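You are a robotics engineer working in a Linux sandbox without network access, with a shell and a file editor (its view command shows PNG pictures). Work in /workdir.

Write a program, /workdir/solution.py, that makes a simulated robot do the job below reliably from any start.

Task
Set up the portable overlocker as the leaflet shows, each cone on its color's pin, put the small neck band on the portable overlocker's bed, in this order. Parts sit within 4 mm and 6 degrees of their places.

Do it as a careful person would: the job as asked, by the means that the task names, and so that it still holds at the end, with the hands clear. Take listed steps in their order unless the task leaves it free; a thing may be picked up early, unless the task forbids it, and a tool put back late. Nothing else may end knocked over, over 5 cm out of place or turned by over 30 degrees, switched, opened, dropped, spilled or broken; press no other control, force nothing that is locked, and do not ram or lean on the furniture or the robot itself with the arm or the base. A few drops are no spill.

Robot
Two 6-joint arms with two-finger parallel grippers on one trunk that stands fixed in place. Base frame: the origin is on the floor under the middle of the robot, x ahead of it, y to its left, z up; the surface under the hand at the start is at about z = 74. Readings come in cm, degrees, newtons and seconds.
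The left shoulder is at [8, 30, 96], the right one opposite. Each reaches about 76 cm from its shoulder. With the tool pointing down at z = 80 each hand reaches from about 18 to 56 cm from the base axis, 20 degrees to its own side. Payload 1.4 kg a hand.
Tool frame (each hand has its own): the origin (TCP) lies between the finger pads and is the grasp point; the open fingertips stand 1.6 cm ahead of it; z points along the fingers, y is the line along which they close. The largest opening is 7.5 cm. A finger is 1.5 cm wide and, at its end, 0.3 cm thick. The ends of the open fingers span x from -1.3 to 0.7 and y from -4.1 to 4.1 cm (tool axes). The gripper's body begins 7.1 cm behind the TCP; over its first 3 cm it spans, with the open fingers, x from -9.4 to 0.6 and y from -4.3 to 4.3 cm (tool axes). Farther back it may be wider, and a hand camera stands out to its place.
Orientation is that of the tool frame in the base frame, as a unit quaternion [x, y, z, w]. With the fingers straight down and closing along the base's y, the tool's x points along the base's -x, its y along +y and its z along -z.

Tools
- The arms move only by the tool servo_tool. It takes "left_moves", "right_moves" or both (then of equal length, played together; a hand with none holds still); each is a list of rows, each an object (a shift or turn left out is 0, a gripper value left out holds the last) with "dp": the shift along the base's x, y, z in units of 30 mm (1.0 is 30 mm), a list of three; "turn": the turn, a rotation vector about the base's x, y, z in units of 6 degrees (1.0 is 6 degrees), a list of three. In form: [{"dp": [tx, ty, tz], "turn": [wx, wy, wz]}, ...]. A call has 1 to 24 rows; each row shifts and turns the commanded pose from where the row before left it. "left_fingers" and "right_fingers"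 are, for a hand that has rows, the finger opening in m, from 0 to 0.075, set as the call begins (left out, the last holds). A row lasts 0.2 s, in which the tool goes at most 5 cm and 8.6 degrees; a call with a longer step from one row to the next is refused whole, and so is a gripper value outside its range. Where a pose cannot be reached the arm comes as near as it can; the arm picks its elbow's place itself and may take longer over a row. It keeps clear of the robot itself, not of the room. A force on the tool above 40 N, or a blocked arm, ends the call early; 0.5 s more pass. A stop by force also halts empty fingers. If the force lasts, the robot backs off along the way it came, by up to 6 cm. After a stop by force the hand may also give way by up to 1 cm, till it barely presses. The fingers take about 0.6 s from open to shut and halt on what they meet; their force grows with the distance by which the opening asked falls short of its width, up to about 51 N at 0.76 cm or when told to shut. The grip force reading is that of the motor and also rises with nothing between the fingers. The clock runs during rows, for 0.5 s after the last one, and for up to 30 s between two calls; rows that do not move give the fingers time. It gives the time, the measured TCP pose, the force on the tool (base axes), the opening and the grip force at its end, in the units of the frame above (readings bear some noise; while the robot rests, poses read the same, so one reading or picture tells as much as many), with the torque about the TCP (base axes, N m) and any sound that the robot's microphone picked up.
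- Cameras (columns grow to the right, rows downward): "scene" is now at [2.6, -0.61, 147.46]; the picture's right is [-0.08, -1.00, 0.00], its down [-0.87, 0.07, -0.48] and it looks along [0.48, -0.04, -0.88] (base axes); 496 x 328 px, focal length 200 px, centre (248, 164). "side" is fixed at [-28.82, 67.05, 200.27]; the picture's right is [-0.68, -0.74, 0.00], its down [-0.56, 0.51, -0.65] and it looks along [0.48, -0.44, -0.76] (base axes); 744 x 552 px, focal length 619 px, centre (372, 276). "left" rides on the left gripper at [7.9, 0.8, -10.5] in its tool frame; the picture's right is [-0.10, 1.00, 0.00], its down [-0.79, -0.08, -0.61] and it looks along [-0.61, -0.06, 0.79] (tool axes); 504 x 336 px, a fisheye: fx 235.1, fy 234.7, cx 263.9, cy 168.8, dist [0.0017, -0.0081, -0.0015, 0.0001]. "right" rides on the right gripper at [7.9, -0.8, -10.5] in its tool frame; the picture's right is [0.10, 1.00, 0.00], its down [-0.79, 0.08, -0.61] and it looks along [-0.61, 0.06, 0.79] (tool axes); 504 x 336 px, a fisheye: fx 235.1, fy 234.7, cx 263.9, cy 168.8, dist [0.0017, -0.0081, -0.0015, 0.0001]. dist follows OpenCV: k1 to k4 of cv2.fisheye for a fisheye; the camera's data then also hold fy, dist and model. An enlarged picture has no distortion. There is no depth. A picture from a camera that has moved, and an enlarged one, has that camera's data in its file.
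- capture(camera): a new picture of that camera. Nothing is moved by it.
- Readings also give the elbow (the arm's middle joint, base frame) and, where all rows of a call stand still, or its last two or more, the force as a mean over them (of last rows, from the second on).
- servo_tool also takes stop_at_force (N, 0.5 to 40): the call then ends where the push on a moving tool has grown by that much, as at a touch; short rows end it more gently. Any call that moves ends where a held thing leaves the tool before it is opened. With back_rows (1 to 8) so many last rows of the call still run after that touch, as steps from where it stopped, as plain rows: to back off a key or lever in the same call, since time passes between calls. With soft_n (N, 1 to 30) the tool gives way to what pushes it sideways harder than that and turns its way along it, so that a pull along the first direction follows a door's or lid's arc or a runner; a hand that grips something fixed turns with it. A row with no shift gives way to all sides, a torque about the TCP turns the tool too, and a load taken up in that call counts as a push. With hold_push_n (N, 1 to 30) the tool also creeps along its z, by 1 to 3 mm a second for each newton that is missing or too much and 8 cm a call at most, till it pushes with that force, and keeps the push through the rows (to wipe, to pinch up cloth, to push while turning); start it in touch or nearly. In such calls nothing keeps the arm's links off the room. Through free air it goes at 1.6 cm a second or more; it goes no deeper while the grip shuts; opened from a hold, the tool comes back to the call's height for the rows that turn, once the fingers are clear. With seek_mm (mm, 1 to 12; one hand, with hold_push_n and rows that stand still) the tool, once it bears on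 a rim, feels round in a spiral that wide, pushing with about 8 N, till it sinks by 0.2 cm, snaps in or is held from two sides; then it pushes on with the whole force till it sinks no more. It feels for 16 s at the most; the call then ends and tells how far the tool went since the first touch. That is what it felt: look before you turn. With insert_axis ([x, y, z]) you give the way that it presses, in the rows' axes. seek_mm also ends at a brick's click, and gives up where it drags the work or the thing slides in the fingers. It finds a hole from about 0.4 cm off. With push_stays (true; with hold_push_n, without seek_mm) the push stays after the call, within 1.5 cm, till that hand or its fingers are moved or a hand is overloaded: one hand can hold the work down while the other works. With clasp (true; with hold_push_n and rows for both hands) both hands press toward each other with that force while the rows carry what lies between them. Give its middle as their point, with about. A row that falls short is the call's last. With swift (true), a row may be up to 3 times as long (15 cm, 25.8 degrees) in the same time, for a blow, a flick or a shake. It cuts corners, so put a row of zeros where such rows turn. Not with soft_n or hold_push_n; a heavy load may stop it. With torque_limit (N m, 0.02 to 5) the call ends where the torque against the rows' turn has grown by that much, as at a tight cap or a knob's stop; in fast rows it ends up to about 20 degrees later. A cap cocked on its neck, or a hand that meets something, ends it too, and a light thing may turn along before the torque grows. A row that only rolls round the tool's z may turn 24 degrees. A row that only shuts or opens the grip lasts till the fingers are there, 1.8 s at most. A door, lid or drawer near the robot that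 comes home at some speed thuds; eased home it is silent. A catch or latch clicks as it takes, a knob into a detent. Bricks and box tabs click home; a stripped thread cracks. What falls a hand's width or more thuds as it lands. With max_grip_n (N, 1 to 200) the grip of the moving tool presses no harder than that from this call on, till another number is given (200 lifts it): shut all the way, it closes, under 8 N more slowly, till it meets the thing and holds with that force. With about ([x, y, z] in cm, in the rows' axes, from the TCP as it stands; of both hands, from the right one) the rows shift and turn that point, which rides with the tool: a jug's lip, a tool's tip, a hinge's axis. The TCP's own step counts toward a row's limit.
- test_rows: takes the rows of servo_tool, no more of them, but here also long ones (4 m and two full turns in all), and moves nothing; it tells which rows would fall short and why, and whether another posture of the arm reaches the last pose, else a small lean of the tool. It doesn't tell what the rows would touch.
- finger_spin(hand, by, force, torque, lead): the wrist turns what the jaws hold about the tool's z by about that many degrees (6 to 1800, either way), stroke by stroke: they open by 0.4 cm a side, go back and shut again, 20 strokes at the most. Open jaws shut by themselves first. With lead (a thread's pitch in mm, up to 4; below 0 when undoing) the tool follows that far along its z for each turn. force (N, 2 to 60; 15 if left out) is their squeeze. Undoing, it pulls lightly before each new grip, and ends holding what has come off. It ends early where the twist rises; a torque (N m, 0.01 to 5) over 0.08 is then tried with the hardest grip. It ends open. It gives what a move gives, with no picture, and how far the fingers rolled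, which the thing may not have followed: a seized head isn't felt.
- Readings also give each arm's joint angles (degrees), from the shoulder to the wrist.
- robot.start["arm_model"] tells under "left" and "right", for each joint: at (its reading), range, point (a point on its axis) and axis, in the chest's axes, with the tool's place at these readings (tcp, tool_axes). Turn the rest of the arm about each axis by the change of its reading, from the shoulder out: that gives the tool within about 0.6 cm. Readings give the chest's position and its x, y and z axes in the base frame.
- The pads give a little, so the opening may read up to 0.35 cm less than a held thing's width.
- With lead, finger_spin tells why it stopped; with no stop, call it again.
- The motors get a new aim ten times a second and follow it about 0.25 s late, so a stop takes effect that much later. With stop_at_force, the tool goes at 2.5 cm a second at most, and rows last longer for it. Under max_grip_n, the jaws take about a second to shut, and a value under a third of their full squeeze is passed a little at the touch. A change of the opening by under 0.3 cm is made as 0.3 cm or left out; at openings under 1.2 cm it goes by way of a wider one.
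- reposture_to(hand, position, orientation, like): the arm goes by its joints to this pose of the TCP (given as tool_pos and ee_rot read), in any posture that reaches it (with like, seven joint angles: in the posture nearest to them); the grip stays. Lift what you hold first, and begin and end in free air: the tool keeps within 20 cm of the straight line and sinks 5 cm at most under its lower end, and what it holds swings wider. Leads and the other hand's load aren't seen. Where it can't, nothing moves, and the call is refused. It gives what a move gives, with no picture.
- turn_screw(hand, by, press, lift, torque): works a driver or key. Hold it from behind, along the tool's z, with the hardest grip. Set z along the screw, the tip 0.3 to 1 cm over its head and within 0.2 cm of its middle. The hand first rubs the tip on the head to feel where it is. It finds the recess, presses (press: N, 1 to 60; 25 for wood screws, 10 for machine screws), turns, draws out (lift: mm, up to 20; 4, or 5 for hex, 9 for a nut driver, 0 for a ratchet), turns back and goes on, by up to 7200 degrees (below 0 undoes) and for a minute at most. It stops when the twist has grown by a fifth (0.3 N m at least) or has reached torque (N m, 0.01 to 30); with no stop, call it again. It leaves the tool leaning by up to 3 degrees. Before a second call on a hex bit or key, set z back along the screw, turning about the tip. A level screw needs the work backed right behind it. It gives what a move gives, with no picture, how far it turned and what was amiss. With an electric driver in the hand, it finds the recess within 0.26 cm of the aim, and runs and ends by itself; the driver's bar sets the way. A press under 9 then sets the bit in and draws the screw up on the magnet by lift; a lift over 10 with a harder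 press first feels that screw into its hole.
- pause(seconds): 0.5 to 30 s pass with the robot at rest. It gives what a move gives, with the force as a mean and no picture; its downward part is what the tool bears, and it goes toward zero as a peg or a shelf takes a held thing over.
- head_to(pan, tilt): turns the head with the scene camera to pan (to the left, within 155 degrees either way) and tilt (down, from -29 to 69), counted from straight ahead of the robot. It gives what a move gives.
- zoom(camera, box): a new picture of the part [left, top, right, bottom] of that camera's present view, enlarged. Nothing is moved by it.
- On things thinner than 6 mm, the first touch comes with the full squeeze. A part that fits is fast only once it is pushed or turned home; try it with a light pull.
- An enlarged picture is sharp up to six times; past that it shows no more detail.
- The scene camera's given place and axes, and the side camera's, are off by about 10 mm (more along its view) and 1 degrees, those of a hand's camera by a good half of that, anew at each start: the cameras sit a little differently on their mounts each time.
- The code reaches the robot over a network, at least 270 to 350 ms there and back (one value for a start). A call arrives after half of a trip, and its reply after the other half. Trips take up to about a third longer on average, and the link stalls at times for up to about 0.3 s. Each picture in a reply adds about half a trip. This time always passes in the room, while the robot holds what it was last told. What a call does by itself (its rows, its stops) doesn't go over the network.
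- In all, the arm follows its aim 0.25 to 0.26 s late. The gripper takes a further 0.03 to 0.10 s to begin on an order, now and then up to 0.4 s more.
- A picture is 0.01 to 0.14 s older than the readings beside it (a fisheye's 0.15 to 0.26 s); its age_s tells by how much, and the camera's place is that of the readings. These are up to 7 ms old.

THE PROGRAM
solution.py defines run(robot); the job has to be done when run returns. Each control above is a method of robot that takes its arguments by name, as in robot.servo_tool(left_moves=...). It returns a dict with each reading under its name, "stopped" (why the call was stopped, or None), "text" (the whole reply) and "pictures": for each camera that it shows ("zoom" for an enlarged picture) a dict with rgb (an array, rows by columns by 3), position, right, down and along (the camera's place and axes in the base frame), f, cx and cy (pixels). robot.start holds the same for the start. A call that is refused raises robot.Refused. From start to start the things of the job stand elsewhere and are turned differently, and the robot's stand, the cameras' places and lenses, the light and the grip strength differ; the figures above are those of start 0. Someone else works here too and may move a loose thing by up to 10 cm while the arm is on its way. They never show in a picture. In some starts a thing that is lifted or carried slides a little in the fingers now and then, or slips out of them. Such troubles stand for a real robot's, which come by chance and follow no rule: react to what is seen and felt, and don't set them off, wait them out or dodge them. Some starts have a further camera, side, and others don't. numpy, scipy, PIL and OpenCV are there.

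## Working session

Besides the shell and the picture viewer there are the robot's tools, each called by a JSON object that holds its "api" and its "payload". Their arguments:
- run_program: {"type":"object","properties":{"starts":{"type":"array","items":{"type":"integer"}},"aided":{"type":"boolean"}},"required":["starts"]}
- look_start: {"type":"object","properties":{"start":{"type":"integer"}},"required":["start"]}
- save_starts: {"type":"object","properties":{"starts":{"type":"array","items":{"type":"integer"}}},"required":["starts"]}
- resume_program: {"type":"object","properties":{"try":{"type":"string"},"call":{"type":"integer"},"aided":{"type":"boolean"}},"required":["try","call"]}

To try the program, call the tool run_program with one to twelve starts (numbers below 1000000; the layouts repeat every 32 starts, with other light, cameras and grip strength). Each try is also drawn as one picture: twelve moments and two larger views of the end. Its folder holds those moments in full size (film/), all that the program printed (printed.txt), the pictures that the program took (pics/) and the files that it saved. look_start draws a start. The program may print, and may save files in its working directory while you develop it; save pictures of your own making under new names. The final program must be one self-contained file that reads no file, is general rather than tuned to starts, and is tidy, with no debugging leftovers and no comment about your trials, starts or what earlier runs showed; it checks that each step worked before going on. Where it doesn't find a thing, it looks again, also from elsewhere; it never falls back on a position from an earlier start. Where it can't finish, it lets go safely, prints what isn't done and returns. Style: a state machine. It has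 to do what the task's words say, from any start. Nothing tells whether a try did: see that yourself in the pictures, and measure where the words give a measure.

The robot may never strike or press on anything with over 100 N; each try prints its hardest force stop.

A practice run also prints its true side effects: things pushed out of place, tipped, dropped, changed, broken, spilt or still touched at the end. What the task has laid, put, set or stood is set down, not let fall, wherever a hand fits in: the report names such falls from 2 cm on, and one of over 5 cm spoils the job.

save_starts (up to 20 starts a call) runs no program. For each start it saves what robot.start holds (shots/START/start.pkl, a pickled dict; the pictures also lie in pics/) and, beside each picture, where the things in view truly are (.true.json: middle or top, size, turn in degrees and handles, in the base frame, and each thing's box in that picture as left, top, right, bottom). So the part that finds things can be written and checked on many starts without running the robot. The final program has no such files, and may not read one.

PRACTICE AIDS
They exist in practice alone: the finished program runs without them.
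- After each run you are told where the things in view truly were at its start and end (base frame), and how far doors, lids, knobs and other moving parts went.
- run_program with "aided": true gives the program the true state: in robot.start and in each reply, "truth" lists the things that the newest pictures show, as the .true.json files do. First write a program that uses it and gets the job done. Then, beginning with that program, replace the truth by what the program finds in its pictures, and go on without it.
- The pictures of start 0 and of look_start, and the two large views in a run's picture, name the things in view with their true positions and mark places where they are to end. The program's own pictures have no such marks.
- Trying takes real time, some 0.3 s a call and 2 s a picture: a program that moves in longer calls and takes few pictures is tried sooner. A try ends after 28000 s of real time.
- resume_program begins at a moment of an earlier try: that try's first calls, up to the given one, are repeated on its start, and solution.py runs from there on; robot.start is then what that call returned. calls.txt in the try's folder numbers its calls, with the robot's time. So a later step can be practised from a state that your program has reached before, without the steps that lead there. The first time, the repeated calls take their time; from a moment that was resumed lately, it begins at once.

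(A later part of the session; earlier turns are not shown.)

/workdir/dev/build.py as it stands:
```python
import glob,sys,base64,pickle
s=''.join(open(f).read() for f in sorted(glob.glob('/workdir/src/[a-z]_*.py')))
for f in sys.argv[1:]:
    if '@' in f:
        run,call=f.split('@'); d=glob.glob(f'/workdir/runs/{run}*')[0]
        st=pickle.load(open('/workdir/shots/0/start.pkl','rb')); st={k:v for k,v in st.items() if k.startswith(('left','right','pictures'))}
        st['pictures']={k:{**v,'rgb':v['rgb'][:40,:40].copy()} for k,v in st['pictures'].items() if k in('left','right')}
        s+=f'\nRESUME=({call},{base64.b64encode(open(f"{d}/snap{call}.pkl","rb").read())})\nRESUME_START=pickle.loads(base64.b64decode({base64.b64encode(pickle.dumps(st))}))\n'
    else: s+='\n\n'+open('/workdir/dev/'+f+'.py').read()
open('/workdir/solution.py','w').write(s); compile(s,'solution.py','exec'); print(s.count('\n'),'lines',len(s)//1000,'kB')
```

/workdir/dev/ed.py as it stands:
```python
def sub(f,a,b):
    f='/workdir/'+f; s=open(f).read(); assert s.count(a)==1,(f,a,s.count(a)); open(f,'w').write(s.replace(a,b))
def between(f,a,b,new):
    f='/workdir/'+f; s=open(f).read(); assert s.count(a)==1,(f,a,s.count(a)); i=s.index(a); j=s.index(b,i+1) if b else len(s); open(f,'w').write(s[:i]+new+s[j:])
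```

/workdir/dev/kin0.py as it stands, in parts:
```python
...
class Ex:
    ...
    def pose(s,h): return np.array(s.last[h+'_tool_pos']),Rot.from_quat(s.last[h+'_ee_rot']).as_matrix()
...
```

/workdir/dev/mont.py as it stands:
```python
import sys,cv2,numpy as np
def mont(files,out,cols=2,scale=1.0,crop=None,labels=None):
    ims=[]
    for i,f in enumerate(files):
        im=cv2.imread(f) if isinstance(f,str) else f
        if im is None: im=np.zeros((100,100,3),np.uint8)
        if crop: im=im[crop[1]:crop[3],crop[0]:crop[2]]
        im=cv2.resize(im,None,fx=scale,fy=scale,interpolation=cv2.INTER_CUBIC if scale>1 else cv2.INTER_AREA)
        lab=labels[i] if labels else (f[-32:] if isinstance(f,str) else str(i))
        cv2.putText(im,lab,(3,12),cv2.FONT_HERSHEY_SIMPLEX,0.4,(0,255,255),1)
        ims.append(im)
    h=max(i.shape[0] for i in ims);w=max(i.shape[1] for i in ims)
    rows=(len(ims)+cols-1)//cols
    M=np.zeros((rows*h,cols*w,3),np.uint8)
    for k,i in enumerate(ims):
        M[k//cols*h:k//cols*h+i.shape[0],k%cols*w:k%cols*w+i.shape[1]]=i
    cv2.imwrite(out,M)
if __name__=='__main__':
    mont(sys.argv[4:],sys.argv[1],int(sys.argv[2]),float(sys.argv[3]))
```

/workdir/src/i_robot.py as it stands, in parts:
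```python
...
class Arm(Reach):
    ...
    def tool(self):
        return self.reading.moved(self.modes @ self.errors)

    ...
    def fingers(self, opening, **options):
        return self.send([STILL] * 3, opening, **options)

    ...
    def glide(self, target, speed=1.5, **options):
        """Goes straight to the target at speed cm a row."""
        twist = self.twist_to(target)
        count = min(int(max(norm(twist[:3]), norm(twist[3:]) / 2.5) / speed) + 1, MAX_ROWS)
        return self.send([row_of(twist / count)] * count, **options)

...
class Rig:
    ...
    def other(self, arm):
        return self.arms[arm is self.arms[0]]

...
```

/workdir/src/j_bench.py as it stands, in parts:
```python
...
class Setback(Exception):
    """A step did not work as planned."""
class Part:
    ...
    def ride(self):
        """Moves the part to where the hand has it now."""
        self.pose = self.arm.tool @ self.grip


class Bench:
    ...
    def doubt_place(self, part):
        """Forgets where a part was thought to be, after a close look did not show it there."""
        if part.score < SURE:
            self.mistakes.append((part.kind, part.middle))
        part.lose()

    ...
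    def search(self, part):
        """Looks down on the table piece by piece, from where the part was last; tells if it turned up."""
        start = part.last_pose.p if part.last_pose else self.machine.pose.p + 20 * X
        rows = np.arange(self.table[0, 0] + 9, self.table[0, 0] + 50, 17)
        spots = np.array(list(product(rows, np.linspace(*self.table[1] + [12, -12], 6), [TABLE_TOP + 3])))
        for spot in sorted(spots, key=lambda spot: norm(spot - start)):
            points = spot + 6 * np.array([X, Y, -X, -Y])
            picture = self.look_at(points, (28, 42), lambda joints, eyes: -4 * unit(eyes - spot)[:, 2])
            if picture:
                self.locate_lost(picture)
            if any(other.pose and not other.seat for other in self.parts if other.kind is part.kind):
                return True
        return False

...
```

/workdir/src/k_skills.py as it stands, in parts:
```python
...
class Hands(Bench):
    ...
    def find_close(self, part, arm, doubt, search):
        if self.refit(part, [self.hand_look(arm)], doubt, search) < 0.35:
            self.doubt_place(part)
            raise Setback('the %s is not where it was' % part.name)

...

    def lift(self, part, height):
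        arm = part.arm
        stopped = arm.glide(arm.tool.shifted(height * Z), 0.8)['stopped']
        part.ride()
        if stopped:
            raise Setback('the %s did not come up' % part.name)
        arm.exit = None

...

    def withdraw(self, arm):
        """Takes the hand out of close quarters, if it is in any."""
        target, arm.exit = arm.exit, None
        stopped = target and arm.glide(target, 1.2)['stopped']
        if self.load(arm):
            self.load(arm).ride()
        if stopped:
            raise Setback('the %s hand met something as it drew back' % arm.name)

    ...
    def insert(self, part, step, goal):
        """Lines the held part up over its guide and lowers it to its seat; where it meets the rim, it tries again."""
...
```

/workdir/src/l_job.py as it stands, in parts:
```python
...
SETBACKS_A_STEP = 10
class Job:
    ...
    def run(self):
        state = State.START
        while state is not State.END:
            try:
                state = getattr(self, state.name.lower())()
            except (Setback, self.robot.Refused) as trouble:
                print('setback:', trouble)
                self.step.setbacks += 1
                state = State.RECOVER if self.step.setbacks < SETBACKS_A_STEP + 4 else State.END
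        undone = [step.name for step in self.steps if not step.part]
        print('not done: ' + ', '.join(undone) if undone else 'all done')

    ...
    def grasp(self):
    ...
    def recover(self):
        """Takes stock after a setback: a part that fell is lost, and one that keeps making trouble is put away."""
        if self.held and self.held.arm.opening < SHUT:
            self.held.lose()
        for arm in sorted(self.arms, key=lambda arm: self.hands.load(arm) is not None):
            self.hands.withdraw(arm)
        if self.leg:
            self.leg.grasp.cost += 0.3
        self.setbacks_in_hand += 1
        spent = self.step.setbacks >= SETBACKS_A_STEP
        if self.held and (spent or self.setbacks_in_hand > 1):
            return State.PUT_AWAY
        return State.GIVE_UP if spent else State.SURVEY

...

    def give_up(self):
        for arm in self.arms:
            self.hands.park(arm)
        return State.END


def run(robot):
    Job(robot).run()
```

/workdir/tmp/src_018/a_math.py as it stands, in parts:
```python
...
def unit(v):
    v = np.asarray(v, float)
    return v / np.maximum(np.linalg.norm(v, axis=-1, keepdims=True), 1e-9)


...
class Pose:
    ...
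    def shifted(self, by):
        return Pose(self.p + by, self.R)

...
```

```bash
cd /workdir && python - <<'EOF'
exec(open('/workdir/dev/ed.py').read())
F='src/k_skills.py'
sub(F,'''            self.doubt_place(part)
            raise''','''            if not part.arm:
                self.doubt_place(part)
            raise''')
between(F,'''    def lift(self''','''    def withdraw(''','''    def release(self, part):
        part.arm.fingers(part.grasp.opening)
        part.arm = part.grasp = part.grip = None

    def lift(self, part, height):
        arm = part.arm
        stopped = arm.glide(arm.tool.shifted(height * Z), 0.8)['stopped']
        part.ride()
        if stopped:
            self.release(part)
            raise Setback('the %s did not come up' % part.name)
        arm.exit = None

    def let_go(self, part, way):
        """Opens the hand and draws it back."""
        arm = part.arm
        self.release(part)
        arm.exit = arm.tool.shifted(way)
        self.withdraw(arm)

''')
F='src/j_bench.py'
sub(F,'''            if any(other.pose and not other.seat for other in self.parts if other.kind is part.kind):
''','''            if any(other.pose for other in lost):
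''')
sub(F,'''        start = part.last_pose.p if''','''        lost = [other for other in self.parts if other.kind is part.kind and not other.pose]
        start = part.last_pose.p if''')
F='src/l_job.py'
sub(F,'''        if self.held and (spent or self.setbacks_in_hand > 1):''','''        if self.held and (spent or self.setbacks_in_hand > 1) and self.step.setbacks < SETBACKS_A_STEP + 2:''')
sub(F,'''    def give_up(self):
''','''    def give_up(self):
        """Lowers what is still held till it rests, lets go, and takes the arms away."""
        part = self.held
        if part:
            part.arm.glide(part.arm.tool.shifted((TABLE_TOP - min(part.pose(part.kind.skin)[:, 2]) - 0.5) * Z), stop_at_force=6)
            self.hands.let_go(part, APPROACH * unit(Z - part.arm.tool.R[:, 2]))
''')
sub(F,"SETBACKS_A_STEP + 4 else","SETBACKS_A_STEP + 5 else")
EOF
python dev/build.py dbg 021@374
```

```text
2450 lines 4043 kB
```

{"api": "resume_program", "payload": {"try": "021_start0", "call": 374, "aided": true}}

```text
start 0: the program ran to its end; ended at 653 s after 28 calls; force stops 0; side effects: none; picture: runs/024_start0/film.png
truly, at the start (base frame, cm): cone holder middle [27.5, 32.8, 76.5], turned 90.0 degrees; thread cone middle [51.5, 24.0, 80.4], turned 90.0 degrees; cone holder middle [27.5, 24.2, 76.5], turned 90.0 degrees; thread cone middle [42.5, 33.0, 80.4], turned 90.0 degrees; cone holder middle [25.2, 41.8, 75.7], turned 60.0 degrees; thread cone middle [56.0, 32.2, 80.4], turned -167.0 degrees; cone holder middle [34.5, 24.2, 76.5], turned 90.0 degrees; thread cone middle [42.5, 24.0, 80.4], turned 90.0 degrees; thread tree middle [52.1, -41.1, 89.0], turned 4.0 degrees; bed extension middle [51.0, -26.2, 78.4], turned -86.0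 degrees; trim catcher middle [51.6, -34.4, 76.8], turned 4.0 degrees; small neck band middle [31.5, -29.3, 74.2], its own corners [[28.0, -37.2, 74.1], [34.6, -37.3, 74.1], [34.9, -37.2, 74.2], [28.3, -37.2, 74.3]], 55% lying open; portable overlocker's bed top [31.7, -3.3, 83.5], turned 0.0 degrees; cone board middle [40.0, 28.5, 75.1], turned -90.0 degrees; fittings board middle [51.5, -33.4, 76.0], turned -86.0 degrees; grey cardigan middle [54.5, 50.9, 76.8], its own corners (two of the hem, then the upper outer ends) [[55.3, 58.3, 74.3], [61.5, 43.0, 74.3], [54.4, 45.4, 74.5], [48.8, 51.1, 74.2]], the middle of its top edge [60.3, 53.6, 74.2], 16% lying open
truly, at the end (base frame, cm): cone holder middle [37.5, 13.8, 79.2], turned 25.0 degrees; thread cone middle [30.6, 13.7, 83.5], turned 65.0 degrees; thread cone middle [37.5, 13.6, 83.5], turned 65.0 degrees; thread cone middle [47.9, 13.8, 83.5], turned 173.0 degrees; thread cone middle [55.0, 13.6, 83.5], turned 81.0 degrees; thread tree middle [43.2, 13.7, 91.7], turned 0.0 degrees; bed extension middle [29.5, -3.3, 79.8], turned 0.0 degrees; trim catcher middle [52.4, -16.0, 77.2], turned 0.0 degrees; small neck band middle [32.4, -3.5, 84.2], its own corners [[29.2, -11.5, 83.6], [35.8, -11.1, 83.6], [36.2, -10.8, 83.7], [29.5, -11.0, 83.8]], 52% lying open; portable overlocker's bed top [31.7, -3.3, 83.5], turned 0.0 degrees
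all done
real 38s, cpu 3s, 402 calls
```

```bash
cd /workdir && dev/lg 024; python dev/build.py dbg
```

```text
[374|0|1] == PLAN neck band 2.0 right w0.7 [29.91 -29.48 75.69] 0.4(t2 h42) 1.6(t0 h0) final 
[377|613|4] refit neck band q0.88 at [-11.12 -43.4 0.87] t1.8 y89.6 d1.63/1.8 err [0.08 -0.4 0.78] T None yaw None
[377|613|4] == PLAN neck band 2.0 right w0.7 [30.51 -30.75 74.87] 0.4(t2 h1) 1.6(t0 h0) final 
[380|617|6] learn right q0.36 n24 [0. 0. 0. 0. 0. 0.]
[380|617|6] refit neck band q0.85 at [-11.11 -43.09 0.59] t3.1 y89.6 d0.42/2.9 err [0.09 -0.08 0.5 ] T None yaw None
[382|620|7] refit neck band q0.81 at [-11.13 -42.9 0.5 ] t3.1 y90.1 d0.21/0.8 err [0.07 0.11 0.41] T None yaw None
[386|629|13] grip 0.37 of 0.7
[391|640|28] lower F5 h 0.16 [0.23 -0. ] [-0.3 -0.6 1. ]
[394|644|33] refit neck band q0.44 at [-10.37 -16.79 9.97] t3.6 y91.9 d0.70/3.7 err [-0.07 0.4 -0.12] T None yaw None
[402|650|38] survey M [41.53 12.67 74. ] 0.1 lost [] heaps 3
2447 lines 120 kB
```

View /workdir/runs/024_start0/film.png

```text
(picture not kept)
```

{"api": "run_program", "payload": {"starts": [4,16,22,25], "aided": true}}

```text
start 4: the program ran to its end; ended at 789 s after 465 calls; force stops 0; side effects: none; picture: runs/025_start4/film.png
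truly, at the start (base frame, cm): cone holder middle [22.5, 17.8, 76.5], turned 90.0 degrees; thread cone middle [55.5, 18.6, 79.6], turned 91.0 degrees; cone holder middle [22.5, 9.2, 76.5], turned 90.0 degrees; thread cone middle [38.6, 17.6, 80.4], turned -33.0 degrees; cone holder middle [30.5, 23.1, 76.2], turned 5.0 degrees; thread cone middle [46.5, 18.0, 80.4], turned 90.0 degrees; cone holder middle [29.5, 9.2, 76.5], turned 90.0 degrees; thread cone middle [37.5, 9.0, 80.4], turned 90.0 degrees; thread tree middle [45.9, -55.3, 89.0], turned -3.0 degrees; bed extension middle [46.8, -40.4, 78.4], turned -93.0 degrees; trim catcher middle [49.9, -48.2, 76.8], turned -10.0 degrees; small neck band middle [26.5, -44.3, 74.2], its own corners [[23.0, -52.2, 74.1], [29.6, -52.3, 74.1], [29.9, -52.2, 74.2], [23.3, -52.2, 74.3]], 55% lying open; portable overlocker's bed top [26.7, -18.3, 83.5], turned 0.0 degrees; grey cardigan middle [49.5, 35.9, 76.8], its own corners (two of the hem, then the upper outer ends) [[50.3, 43.3, 74.3], [56.5, 28.0, 74.3], [49.4, 30.4, 74.5], [43.8, 36.1, 74.2]], the middle of its top edge [55.3, 38.6, 74.2], 16% lying open; fittings board middle [46.4, -47.6, 76.0], turned -93.0 degrees; cone board middle [35.0, 13.5, 75.1], turned -90.0 degrees
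truly, at the end (base frame, cm): cone holder middle [32.5, -1.3, 79.2], turned 40.0 degrees; thread cone middle [25.7, -1.5, 83.5], turned 40.0 degrees; cone holder middle [25.5, -1.4, 79.2], turned 84.0 degrees; thread cone middle [32.6, -1.4, 83.5], turned -64.0 degrees; cone holder middle [50.0, -1.3, 79.2], turned -53.0 degrees; thread cone middle [42.9, -1.5, 83.5], turned 64.0 degrees; cone holder middle [43.0, -1.3, 79.2], turned -16.0 degrees; thread cone middle [49.9, -1.4, 83.5], turned 84.0 degrees; thread tree middle [37.7, -1.7, 91.7], turned 0.0 degrees; bed extension middle [24.5, -18.3, 79.8], turned 0.0 degrees; trim catcher middle [47.3, -30.9, 77.2], turned 180.0 degrees; small neck band middle [27.1, -17.9, 84.7], its own corners [[29.9, -10.4, 83.9], [25.1, -10.5, 83.6], [24.8, -10.2, 84.5], [30.3, -10.2, 85.1]], 45% lying open; portable overlocker's bed top [26.7, -18.3, 83.5], turned 0.0 degrees
setback: the green cone is not where it was
setback: the green cone is not where it was
setback: the green cone is not in the hand as it was
all done
real 474s, cpu 63s, 465 calls

start 16: the program ran to its end; ended at 958 s after 649 calls; force stops 0; side effects: none; picture: runs/025_start16/film.png
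truly, at the start (base frame, cm): cone holder middle [28.1, 33.5, 76.5], turned 89.0 degrees; thread cone middle [52.0, 24.3, 80.4], turned 89.0 degrees; cone holder middle [28.0, 24.9, 76.5], turned 89.0 degrees; thread cone middle [47.3, 35.5, 80.4], turned 49.0 degrees; cone holder middle [35.1, 38.1, 76.2], turned 60.0 degrees; thread cone middle [63.4, 39.0, 76.3], turned 128.0 degrees; cone holder middle [35.0, 24.8, 76.5], turned 89.0 degrees; thread cone middle [43.0, 24.5, 80.4], turned 89.0 degrees; thread tree middle [52.4, -41.4, 89.0], turned -2.0 degrees; bed extension middle [52.8, -26.5, 78.4], turned -92.0 degrees; trim catcher middle [52.6, -34.7, 76.8], turned -2.0 degrees; small neck band middle [31.5, -29.3, 74.2], its own corners [[28.0, -37.2, 74.1], [34.6, -37.3, 74.1], [34.9, -37.2, 74.2], [28.3, -37.2, 74.3]], 55% lying open; portable overlocker's bed top [31.5, -1.8, 83.5], turned -1.0 degrees; cone board middle [40.5, 29.0, 75.1], turned -91.0 degrees; fittings board middle [52.6, -33.7, 76.0], turned -92.0 degrees; grey cardigan middle [54.5, 50.9, 76.8], its own corners (two of the hem, then the upper outer ends) [[55.3, 58.3, 74.3], [61.5, 43.0, 74.3], [54.4, 45.4, 74.5], [48.8, 51.1, 74.2]], the middle of its top edge [60.3, 53.6, 74.2], 16% lying open
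truly, at the end (base frame, cm): cone holder middle [37.6, 15.1, 79.2], turned 57.0 degrees; thread cone middle [30.6, 15.3, 83.5], turned 64.0 degrees; cone holder middle [30.7, 15.2, 79.2], turned 85.0 degrees; thread cone middle [37.8, 15.1, 83.5], turned 17.0 degrees; cone holder middle [48.1, 14.8, 79.2], turned 15.0 degrees; thread cone middle [63.4, 39.0, 76.3], turned 128.0 degrees; cone holder middle [55.1, 14.7, 79.2], turned 74.0 degrees; thread cone middle [55.0, 14.6, 83.5], turned 79.0 degrees; thread tree middle [52.4, -41.7, 89.0], turned -2.0 degrees; bed extension middle [29.4, -1.7, 79.8], turned -1.0 degrees; trim catcher middle [52.0, -14.9, 77.2], turned -1.0 degrees; small neck band middle [31.5, -29.3, 74.2], its own corners [[28.0, -37.2, 74.1], [34.6, -37.3, 74.1], [34.9, -37.2, 74.2], [28.3, -37.2, 74.3]], 55% lying open; portable overlocker's bed top [31.5, -1.8, 83.5], turned -1.0 degrees
setback: the right arm did not arrive
setback: the right arm did not arrive
setback: the bed extension does not sit in its place
setback: the trim catcher does not go in
setback: the trim catcher does not go in
setback: the blue cone is not in the hand as it was
setback: the yellow cone is not in the hand as it was
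setback: no way to bring the green cone to its place
setback: no way to bring the green cone to its place
setback: no way to bring the green cone to its place
setback: no way to bring the green cone to its place
setback: no way to bring the green cone to its place
not done: green cone, thread tree, neck band
real 585s, cpu 89s, 649 calls

start 22: the program ran to its end; ended at 311 s after 169 calls; force stops 0; side effects: none; picture: runs/025_start22/film.png
truly, at the start (base frame, cm): cone holder middle [22.5, 57.8, 76.5], turned 90.0 degrees; thread cone middle [46.5, 49.0, 80.4], turned 90.0 degrees; cone holder middle [22.5, 49.2, 76.5], turned 90.0 degrees; thread cone middle [37.9, 60.7, 80.4], turned -158.0 degrees; cone holder middle [25.3, 66.8, 75.7], turned 100.0 degrees; thread cone middle [49.2, 57.5, 80.4], turned -125.0 degrees; cone holder middle [29.5, 49.2, 76.5], turned 90.0 degrees; thread cone middle [37.5, 49.0, 80.4], turned 90.0 degrees; thread tree middle [45.4, -16.9, 89.0], turned -1.0 degrees; bed extension middle [45.8, -1.9, 78.4], turned -91.0 degrees; trim catcher middle [45.6, -10.1, 76.8], turned -1.0 degrees; small neck band middle [26.5, -4.3, 74.2], its own corners [[23.0, -12.2, 74.1], [29.6, -12.3, 74.1], [29.9, -12.2, 74.2], [23.3, -12.2, 74.3]], 55% lying open; portable overlocker's bed top [26.7, 21.7, 83.5], turned 0.0 degrees; orange shorts middle [47.5, -29.5, 78.2], its own corners (two of the hem, then the upper outer ends) [[42.7, -26.7, 74.1], [46.1, -35.1, 74.1], [51.3, -31.9, 74.4], [51.2, -27.0, 74.1]], the middle of its top edge [54.9, -27.5, 74.2], 19% lying open; cone board middle [35.0, 53.5, 75.1], turned -90.0 degrees; fittings board middle [45.6, -9.1, 76.0], turned -91.0 degrees
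truly, at the end (base frame, cm): cone holder middle [22.5, 57.8, 76.5], turned 90.0 degrees; thread cone middle [46.5, 49.0, 80.4], turned 90.0 degrees; cone holder middle [22.5, 49.2, 76.5], turned 90.0 degrees; thread cone middle [37.9, 60.7, 80.4], turned -158.0 degrees; cone holder middle [25.3, 66.8, 75.7], turned 100.0 degrees; thread cone middle [49.2, 57.5, 80.4], turned -125.0 degrees; cone holder middle [29.5, 49.2, 76.5], turned 90.0 degrees; thread cone middle [37.5, 49.0, 80.4], turned 90.0 degrees; thread tree middle [45.4, -17.1, 89.0], turned -1.0 degrees; bed extension middle [24.6, 21.7, 79.8], turned 0.0 degrees; trim catcher middle [34.3, 80.1, 76.0], turned 90.0 degrees; small neck band middle [26.5, -4.3, 74.2], its own corners [[23.0, -12.2, 74.1], [29.6, -12.3, 74.1], [29.9, -12.2, 74.2], [23.3, -12.2, 74.3]], 55% lying open; portable overlocker's bed top [26.7, 21.7, 83.5], turned 0.0 degrees
setback: the bed extension does not sit in its place
setback: the trim catcher meets something on its way down
setback: the trim catcher meets something on its way down
setback: the trim catcher meets something on its way down
setback: the trim catcher meets something on its way down
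setback: the trim catcher meets something on its way down
not done: trim catcher, cone holder, cone holder, cone holder, cone holder, blue cone, green cone, red cone, yellow cone, thread tree, neck band
real 189s, cpu 34s, 169 calls

start 25: the program ran to its end; ended at 825 s after 536 calls; force stops 0; side effects: none; picture: runs/025_start25/film.png
truly, at the start (base frame, cm): cone holder middle [32.5, 27.8, 76.5], turned 90.0 degrees; thread cone middle [69.5, 19.0, 76.3], turned 89.0 degrees; cone holder middle [32.5, 19.2, 76.5], turned 90.0 degrees; thread cone middle [47.5, 28.0, 80.4], turned 90.0 degrees; cone holder middle [42.7, 36.8, 75.7], turned -168.0 degrees; thread cone middle [59.4, 29.0, 80.4], turned 63.0 degrees; cone holder middle [39.5, 19.2, 76.5], turned 90.0 degrees; thread cone middle [47.5, 19.0, 80.4], turned 90.0 degrees; thread tree middle [55.2, -45.0, 89.0], turned -4.0 degrees; bed extension middle [56.2, -30.0, 78.4], turned -94.0 degrees; trim catcher middle [55.6, -38.2, 76.8], turned -4.0 degrees; small neck band middle [36.5, -34.3, 74.2], its own corners [[33.0, -42.2, 74.1], [39.6, -42.3, 74.1], [39.9, -42.2, 74.2], [33.3, -42.2, 74.3]], 55% lying open; portable overlocker's bed top [36.7, -8.3, 83.5], turned 0.0 degrees; cone board middle [45.0, 23.5, 75.1], turned -90.0 degrees; grey cardigan middle [59.5, 45.9, 76.8], its own corners (two of the hem, then the upper outer ends) [[60.3, 53.3, 74.3], [66.5, 38.0, 74.3], [59.4, 40.4, 74.5], [53.8, 46.1, 74.2]], the middle of its top edge [65.3, 48.6, 74.2], 16% lying open; orange shorts middle [57.5, -59.5, 78.2], its own corners (two of the hem, then the upper outer ends) [[52.7, -56.7, 74.1], [56.1, -65.1, 74.1], [61.3, -61.9, 74.4], [61.2, -57.0, 74.1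]], the middle of its top edge [64.9, -57.5, 74.2], 19% lying open
truly, at the end (base frame, cm): cone holder middle [42.6, 8.7, 79.2], turned 67.0 degrees; thread cone middle [69.5, 19.0, 76.3], turned 89.0 degrees; cone holder middle [35.6, 8.7, 79.2], turned 89.0 degrees; thread cone middle [42.6, 8.6, 83.5], turned 64.0 degrees; cone holder middle [59.9, 8.7, 79.2], turned 161.0 degrees; thread cone middle [53.0, 8.7, 83.5], turned 43.0 degrees; cone holder middle [52.9, 8.7, 79.2], turned 81.0 degrees; thread cone middle [59.9, 8.7, 83.5], turned 85.0 degrees; thread tree middle [55.2, -45.0, 89.0], turned -4.0 degrees; bed extension middle [34.6, -8.4, 79.8], turned 0.0 degrees; trim catcher middle [57.2, -21.0, 77.2], turned 0.0 degrees; small neck band middle [36.5, -34.3, 74.2], its own corners [[33.0, -42.2, 74.1], [39.6, -42.3, 74.1], [39.9, -42.2, 74.2], [33.3, -42.2, 74.3]], 55% lying open; portable overlocker's bed top [36.7, -8.3, 83.5], turned 0.0 degrees
setback: the trim catcher does not go in
setback: the green cone does not go in
setback: no way to bring the yellow cone to its place
setback: no way to bring the yellow cone to its place
setback: no way to bring the yellow cone to its place
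setback: no way to bring the yellow cone to its place
setback: no way to bring the yellow cone to its place
not done: yellow cone, thread tree, neck band
real 524s, cpu 90s, 536 calls
```

```bash
cd /workdir; dev/lg 025_start16 'learn' survey mount | head -90 | cut -c1-120
```

```text
[0|0|0] == START bed extension
[36|80|47] == PLAN bed extension 2.4 right w5.5 [53.46 -29.02 74.59] 0.2(t20 h-1) 2.2(t20 h89) final 
[39|86|49] refit bed extension q0.85 at [11.13 -41.55 0.97] t0.3 y-1.4 d0.47/0.5 err [0.42 -0.22 0.22] T 0 yaw -92.0
[42|91|51] refit bed extension q0.82 at [11.13 -41.58 1.09] t0.3 y-1.6 d0.13/0.6 err [0.4 -0.28 0.34] T 0 yaw -92.0
[45|96|53] grip 5.44 of 5.5
[47|98|54] refit bed extension q0.90 at [10.9 -41.55 3.68] t0.5 y-1.7 d0.07/0.3 err [0.3 -0.25 0.33] T 1 yaw -92.0
[48|104|57] !! SETBACK the right arm did not arrive
[48|104|57] == RECOVER bed extension
[49|107|59] !! SETBACK the right arm did not arrive
[49|107|59] == RECOVER bed extension
[49|107|59] == PUT_AWAY bed extension
[52|117|64] lower F5 h 0.40 [0.05 -0.12] [-2.8 1.7 -1.2]
[53|118|65] lower F4 h 1.08 [0.13 -0.2 ] [-2.1 2. -0.2]
[55|122|66] == RECOVER bed extension
[63|127|73] == PLAN bed extension 2.4 right w5.5 [34.39 -55.82 74.38] 0.2(t10 h1) 2.2(t10 h89) final 
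[66|140|76] refit bed extension q0.89 at [-7.7 -68.51 0.34] t0.3 y-0.1 d0.17/0.5 err [-0.11 -0.35 0.39] T 0 yaw -90.0
[68|144|78] refit bed extension q0.53 at [-7.75 -68.42 0.46] t0.7 y0.3 d0.16/0.6 err [-0.15 -0.23 0.51] T 0 yaw -90.0
[72|150|81] grip 5.44 of 5.5
[74|152|82] refit bed extension q0.65 at [-7.79 -68.58 3.23] t1.0 y0.0 d0.13/0.4 err [-0.08 -0.36 0.58] T 0 yaw -90.0
[78|167|93] refit bed extension q0.92 at [-13.2 -16.73 6.14] t1.5 y89.6 d0.03/0.4 err [-0.15 0.12 -0.02] T 2 yaw -1.0
[82|172|96] refit bed extension q0.76 at [-13.12 -16.82 4.07] t0.3 y88.9 d0.07/0.6 err [-0.11 0.2 -0.08] T 0 yaw -1.0
[86|176|98] refit bed extension q0.74 at [-13.09 -17.09 4.25] t0.5 y89.0 d0.02/0.4 err [-0.11 0.26 -0.1 ] T 1 yaw -1.0
[90|179|101] refit bed extension q0.74 at [-13.14 -16.93 4.35] t0.5 y89.2 d0.03/0.1 err [-0.14 0.33 -0.1 ] T 1 yaw -1.0
[94|183|104] refit bed extension q0.76 at [-13.04 -16.99 4.41] t0.4 y89.0 d0.03/0.4 err [-0.07 0.24 -0.14] T 0 yaw -1.0
[95|185|105] lower F5 h 1.42 [-0.11 0. ] [1. 1.2 -0.6]
[98|189|107] refit bed extension q0.99 at [-13.04 -16.93 3.38] t0.7 y89.6 d1.17/0.6 err [-0.05 0.44 -0.37] T 0 yaw -1.0
[100|191|108] refit bed extension q0.95 at [-13.07 -16.73 3.18] t0.2 y89.6 d0.28/0.6 err [-0.09 0.6 -0.57] T 0 yaw -1.0
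[102|193|110] refit bed extension q0.89 at [-13.04 -16.58 3.21] t1.0 y89.3 d0.16/1.0 err [-0.06 0.82 -0.54] T 0 yaw -1.0
[102|193|110] !! SETBACK the bed extension does not sit in its place
[102|193|110] == RECOVER bed extension
[110|199|118] == PLAN bed extension 5.4 left w5.5 [29.94 -4.81 77.33] 3.1(t31 h-89) 2.1(t30 h-91) final 
[113|212|122] refit bed extension q0.75 at [-12.88 -17.61 3.56] t0.8 y89.3 d0.29/0.5 err [0.08 -0.24 -0.19] T 0 yaw -1.0
[117|218|124] refit bed extension q0.79 at [-12.92 -17.62 3.58] t0.5 y89.2 d0.04/0.4 err [0.06 -0.25 -0.17] T 0 yaw -1.0
[121|225|127] grip 5.46 of 5.5
[123|226|129] refit bed extension q0.82 at [-13.05 -17.36 6.38] t0.2 y89.3 d0.09/0.2 err [0.16 -0.13 -0.07] T 0 yaw -1.0
[125|228|130] refit bed extension q0.78 at [-13.28 -16.79 5.7 ] t0.3 y89.1 d0.09/0.1 err [0.13 -0.06 -0.05] T 1 yaw -1.0
[129|233|133] refit bed extension q0.76 at [-13.06 -17.1 4.23] t0.5 y89.0 d0.03/0.2 err [0.02 -0.14 -0.12] T 1 yaw -1.0
[133|236|136] refit bed extension q0.75 at [-13.21 -16.9 4.28] t0.1 y89.1 d0.02/0.3 err [-0. -0.06 -0.07] T 1 yaw -1.0
[137|240|138] refit bed extension q0.73 at [-13.06 -17.1 4.39] t0.2 y89.0 d0.04/0.2 err [0.05 -0.08 -0.06] T 1 yaw -1.0
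[141|244|141] refit bed extension q0.75 at [-13.07 -16.95 4.27] t0.3 y89.1 d0.04/0.3 err [0.12 -0.1 -0.08] T 1 yaw -1.0
[142|247|142] lower F5 h 1.24 [-0.03 0.03] [1. -0.2 1.1]
[145|251|144] refit bed extension q1.00 at [-13.07 -17.28 2.01] t0.5 y89.4 d0.25/0.6 err [0.04 -0.31 -0.14] T 0 yaw -1.0
[153|256|153] == PLAN trim catcher 2.2 right w0.25 [53.51 -37.43 74.27] 0.6(t50 h-1) 1.0(t50 h-1) final 
[156|271|157] refit trim catcher q0.69 at [11.33 -49.92 0.74] t1.4 y-3.4 d0.53/2.4 err [0.63 -0.36 -0.06] T 0 yaw -2.0
[159|275|159] refit trim catcher q0.68 at [11.25 -49.71 1.04] t1.8 y-3.6 d0.37/0.7 err [0.52 -0.15 0.24] T 0 yaw -2.0
[163|283|162] grip 0.23 of 0.25
[165|284|163] refit trim catcher q0.68 at [10.64 -49.57 3.85] t1.4 y-5.1 d0.48/2.2 err [0.1 -0.39 0.35] T 0 yaw -4.0
[167|288|166] refit trim catcher q0.81 at [9.61 -29.69 4.31] t0.6 y0.6 d0.39/1.2 err [-0.19 -0.24 0.11] T 1 yaw 1.0
[171|292|170] refit trim catcher q0.84 at [9.67 -29.64 2.99] t0.5 y-0.8 d0.08/0.1 err [-0.27 -0.21 0.09] T 2 yaw -1.0
[172|294|171] lower F5 h 1.23 [0.26 -0.02] [4.1 0.8 -2.2]
[174|296|172] refit trim catcher q0.82 at [9.65 -29.75 2.67] t0.5 y-1.0 d0.03/0.2 err [-0.18 -0.32 0.17] T 2 yaw -1.0
[175|298|173] lower F5 h 1.18 [0.2 0.03] [0.6 0.7 -1.4]
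[177|299|174] refit trim catcher q0.82 at [9.7 -29.71 2.64] t0.2 y-0.8 d0.07/0.3 err [-0.22 -0.28 0.14] T 1 yaw -1.0
[181|302|177] refit trim catcher q0.86 at [9.78 -29.68 2.99] t0.5 y-1.2 d0.06/0.4 err [-0.26 -0.24 0.19] T 1 yaw -1.0
[182|305|178] lower F5 h 1.24 [0.34 0.01] [1.5 1.4 -1.8]
[184|306|179] refit trim catcher q0.78 at [9.88 -29.69 2.58] t0.2 y-1.1 d0.06/0.1 err [-0.14 -0.36 0.18] T 1 yaw -1.0
[188|310|182] refit trim catcher q0.86 at [9.33 -29.79 2.89] t0.4 y-0.8 d0.03/0.3 err [-0.2 -0.24 0.19] T 1 yaw -1.0
[192|314|185] refit trim catcher q0.85 at [9.47 -29.79 2.97] t0.1 y-0.8 d0.04/0.1 err [-0.15 -0.35 0.17] T 1 yaw -1.0
[193|316|186] lower F5 h 1.08 [-0.03 -0.04] [-1.4 -0.4 1.8]
[195|317|187] refit trim catcher q0.84 at [9.38 -29.74 2.66] t0.2 y-1.0 d0.06/0.3 err [-0.14 -0.31 0.26] T 1 yaw -1.0
[198|320|189] refit trim catcher q0.84 at [9.66 -29.52 3.02] t0.1 y-0.9 d0.08/0.1 err [-0.16 -0.18 0.22] T 1 yaw -1.0
[199|322|190] lower F5 h 1.22 [0.43 0.07] [0.5 -0.7 -0.9]
[201|323|191] refit trim catcher q0.78 at [9.72 -29.63 2.58] t0.3 y-1.2 d0.05/0.3 err [-0.18 -0.3 0.28] T 1 yaw -1.0
[205|327|194] refit trim catcher q0.87 at [9.86 -29.82 3.16] t0.1 y-0.5 d0.01/0.2 err [-0.17 -0.39 0.16] T 1 yaw 0.0
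[209|331|197] refit trim catcher q0.87 at [9.65 -29.82 2.86] t0.2 y-0.8 d0.01/0.1 err [-0.28 -0.28 0.16] T 1 yaw -1.0
[210|333|198] lower F5 h 1.24 [0.34 0.09] [-0.9 -0.8 -1.9]
[212|334|200] refit trim catcher q0.75 at [9.77 -29.89 2.6 ] t0.3 y-1.2 d0.07/0.6 err [-0.15 -0.36 0.2 ] T 1 yaw -1.0
[216|338|202] refit trim catcher q0.84 at [10.15 -29.68 3.08] t0.7 y-1.1 d0.09/0.5 err [-0.2 -0.36 0.18] T 1 yaw -1.0
[220|342|205] refit trim catcher q0.83 at [9.92 -29.62 2.85] t0.5 y-0.9 d0.03/0.3 err [-0.18 -0.28 0.15] T 1 yaw -1.0
[221|345|207] lower F5 h 1.17 [0.36 0.14] [2.2 0.7 -0.5]
[223|346|208] refit trim catcher q0.77 at [10.07 -29.61 2.7 ] t0.3 y-1.0 d0.05/0.3 err [-0.25 -0.29 0.2 ] T 1 yaw -1.0
[227|350|211] refit trim catcher q0.85 at [9.3 -29.79 2.93] t0.3 y-0.9 d0.03/0.2 err [-0.23 -0.24 0.13] T 1 yaw -1.0
[228|352|212] lower F5 h 1.19 [0.32 -0.05] [1. 0.1 0.4]
[229|353|212] !! SETBACK the trim catcher does not go in
[229|353|212] == RECOVER trim catcher
[237|358|219] == PLAN trim catcher 1.1 right w0.25 [33.77 -30.13 127.97] None 1.1(t52 h-1) final 
[239|369|223] refit trim catcher q0.79 at [9.91 -29.63 4.47] t0.4 y-0.2 d0.03/0.2 err [-0.03 0.12 0.17] T 0 yaw 0.0
[243|374|226] refit trim catcher q0.81 at [9.68 -29.76 2.92] t0.2 y-1.0 d0.01/0.1 err [0.06 -0.12 0.12] T 1 yaw -1.0
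[244|376|227] lower F5 h 1.10 [0.12 -0.05] [-1.5 1.1 1.2]
[246|377|228] refit trim catcher q0.78 at [9.74 -29.67 2.67] t0.6 y-1.3 d0.04/0.2 err [0.03 -0.15 0.17] T 1 yaw -1.0
[250|381|231] refit trim catcher q0.83 at [9.53 -29.77 2.88] t0.5 y-0.8 d0.04/0.1 err [0.01 -0.01 0.18] T 0 yaw -1.0
[253|384|232] refit trim catcher q0.81 at [9.64 -29.72 2.88] t0.4 y-0.6 d0.05/0.2 err [0.02 -0.16 0.18] T 0 yaw 0.0
[254|386|233] lower F5 h 1.10 [0.04 -0.03] [-1.3 0.2 0.6]
[256|387|235] refit trim catcher q0.82 at [9.56 -29.65 2.8 ] t0.4 y-0.9 d0.05/0.6 err [-0.06 -0.02 0.2 ] T 1 yaw -1.0
[260|391|237] refit trim catcher q0.83 at [9.95 -29.72 3.11] t0.3 y-1.3 d0.02/0.4 err [-0.08 -0.18 0.11] T 1 yaw -1.0
[264|395|240] refit trim catcher q0.79 at [9.81 -29.72 2.9 ] t0.3 y-0.7 d0.04/0.1 err [-0.02 -0.17 0.2 ] T 1 yaw 0.0
[265|397|241] lower F5 h 1.26 [0.13 -0.03] [0.5 -0.1 -2.1]
[267|398|242] refit trim catcher q0.77 at [9.77 -29.84 2.67] t0.5 y-1.0 d0.05/0.2 err [0.06 -0.3 0.17] T 1 yaw -1.0
[271|402|245] refit trim catcher q0.84 at [9.45 -29.66 2.97] t0.2 y-1.1 d0.03/0.2 err [-0.08 -0.12 0.17] T 1 yaw -1.0
[272|404|245] lower F5 h 1.11 [0.22 0.09] [-0.5 0.6 0.9]
```

```bash
cd /workdir && dev/lg 025_start16 refit survey mount lower | sed -n '1,12p' | cut -c1-100;  dev/lg 025_start16 refit survey mount lower | grep -A8 'PLAN trim' | head -24 | cut -c1-100; python - <<'EOF'
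import sys,glob,cv2; sys.path.insert(0,'dev')
from mont import mont
fs=['runs/025_start16/o0171_catcher0.jpg','runs/025_start16/o0243_catcher0.jpg']+sorted(glob.glob('runs/025_start25/o*catcher0.jpg'))[5:6]+sorted(glob.glob('runs/025_start4/o*catcher0.jpg'))[4:5]
mont([cv2.imread(f) for f in fs],'tmp/a.png',2)
EOF
```

```text
[0|0|0] == START bed extension
[19|38|27] learn right q0.80 n361 [-0.21 -2.99 0.03 -0.6 0.72 -1.55]
[21|43|29] learn right q0.82 n397 [0.19 -0.15 -0.22 -0.51 -0.05 0.34]
[23|47|32] learn right q0.77 n353 [-0.21 0.04 -0.09 0.18 0.23 0.23]
[25|51|34] learn right q0.84 n360 [-0.07 0.04 -0.02 -0.07 -0.11 0.23]
[29|61|39] learn left q0.81 n404 [-0.12 -1.87 -0.41 -0.02 0.24 1.33]
[31|66|41] learn left q0.79 n379 [0.1 -0.26 -0.19 2.05 -0.14 -0.17]
[33|72|43] learn left q0.79 n338 [-0.13 -0.19 0.01 -0.03 0.09 -0.06]
[35|76|45] learn left q0.78 n348 [-0.02 -0.03 0.04 0.05 0.07 0.08]
[36|80|47] == PLAN bed extension 2.4 right w5.5 [53.46 -29.02 74.59] 0.2(t20 h-1) 2.2(t20 h89) final
[39|86|49] learn right q0.51 n98 [0.36 0.1 0.24 0.1 -0.28 -0.11]
[42|91|51] learn right q0.49 n89 [0.01 0. -0.02 -0.06 0.01 -0.01]
[153|256|153] == PLAN trim catcher 2.2 right w0.25 [53.51 -37.43 74.27] 0.6(t50 h-1) 1.0(t50 h-1) fi
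[156|271|157] learn right q0.48 n44 [-0.1 0.01 -0.12 -0.1 0.09 0.03]
[163|283|162] grip 0.23 of 0.25
[167|288|166] learn right q0.34 n65 [0. 0. 0. 0. 0. 0.]
[171|292|170] learn right q0.24 n34 [0. 0. 0. 0. 0. 0.]
[174|296|172] learn right q0.26 n34 [0. 0. 0. 0. 0. 0.]
[177|299|174] learn right q0.30 n39 [0. 0. 0. 0. 0. 0.]
[181|302|177] learn right q0.27 n39 [0. 0. 0. 0. 0. 0.]
[184|306|179] learn right q0.25 n33 [0. 0. 0. 0. 0. 0.]
--
[237|358|219] == PLAN trim catcher 1.1 right w0.25 [33.77 -30.13 127.97] None 1.1(t52 h-1) final 
[239|369|223] learn right q0.40 n72 [0.26 0.25 -0. 0.07 -0.16 -0.02]
[243|374|226] learn right q0.27 n36 [0. 0. 0. 0. 0. 0.]
[246|377|228] learn right q0.28 n38 [0. 0. 0. 0. 0. 0.]
[250|381|231] learn right q0.27 n36 [0. 0. 0. 0. 0. 0.]
[253|384|232] learn right q0.29 n38 [0. 0. 0. 0. 0. 0.]
[256|387|235] learn right q0.27 n37 [0. 0. 0. 0. 0. 0.]
[260|391|237] learn right q0.33 n49 [0. 0. 0. 0. 0. 0.]
[264|395|240] learn right q0.29 n39 [0. 0. 0. 0. 0. 0.]
--
[345|485|301] == PLAN trim catcher 1.7 right w0.25 [36.3 -47.37 73.76] 0.4(t50 h1) 1.0(t50 h-1) fina
[355|510|309] grip 0.23 of 0.25
[360|520|315] learn right q0.49 n82 [0.03 0.33 -0.02 0.13 -0.06 0.02]
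[364|524|318] learn right q0.37 n49 [-0.06 0.06 -0.02 0.03 0.03 0.01]
```

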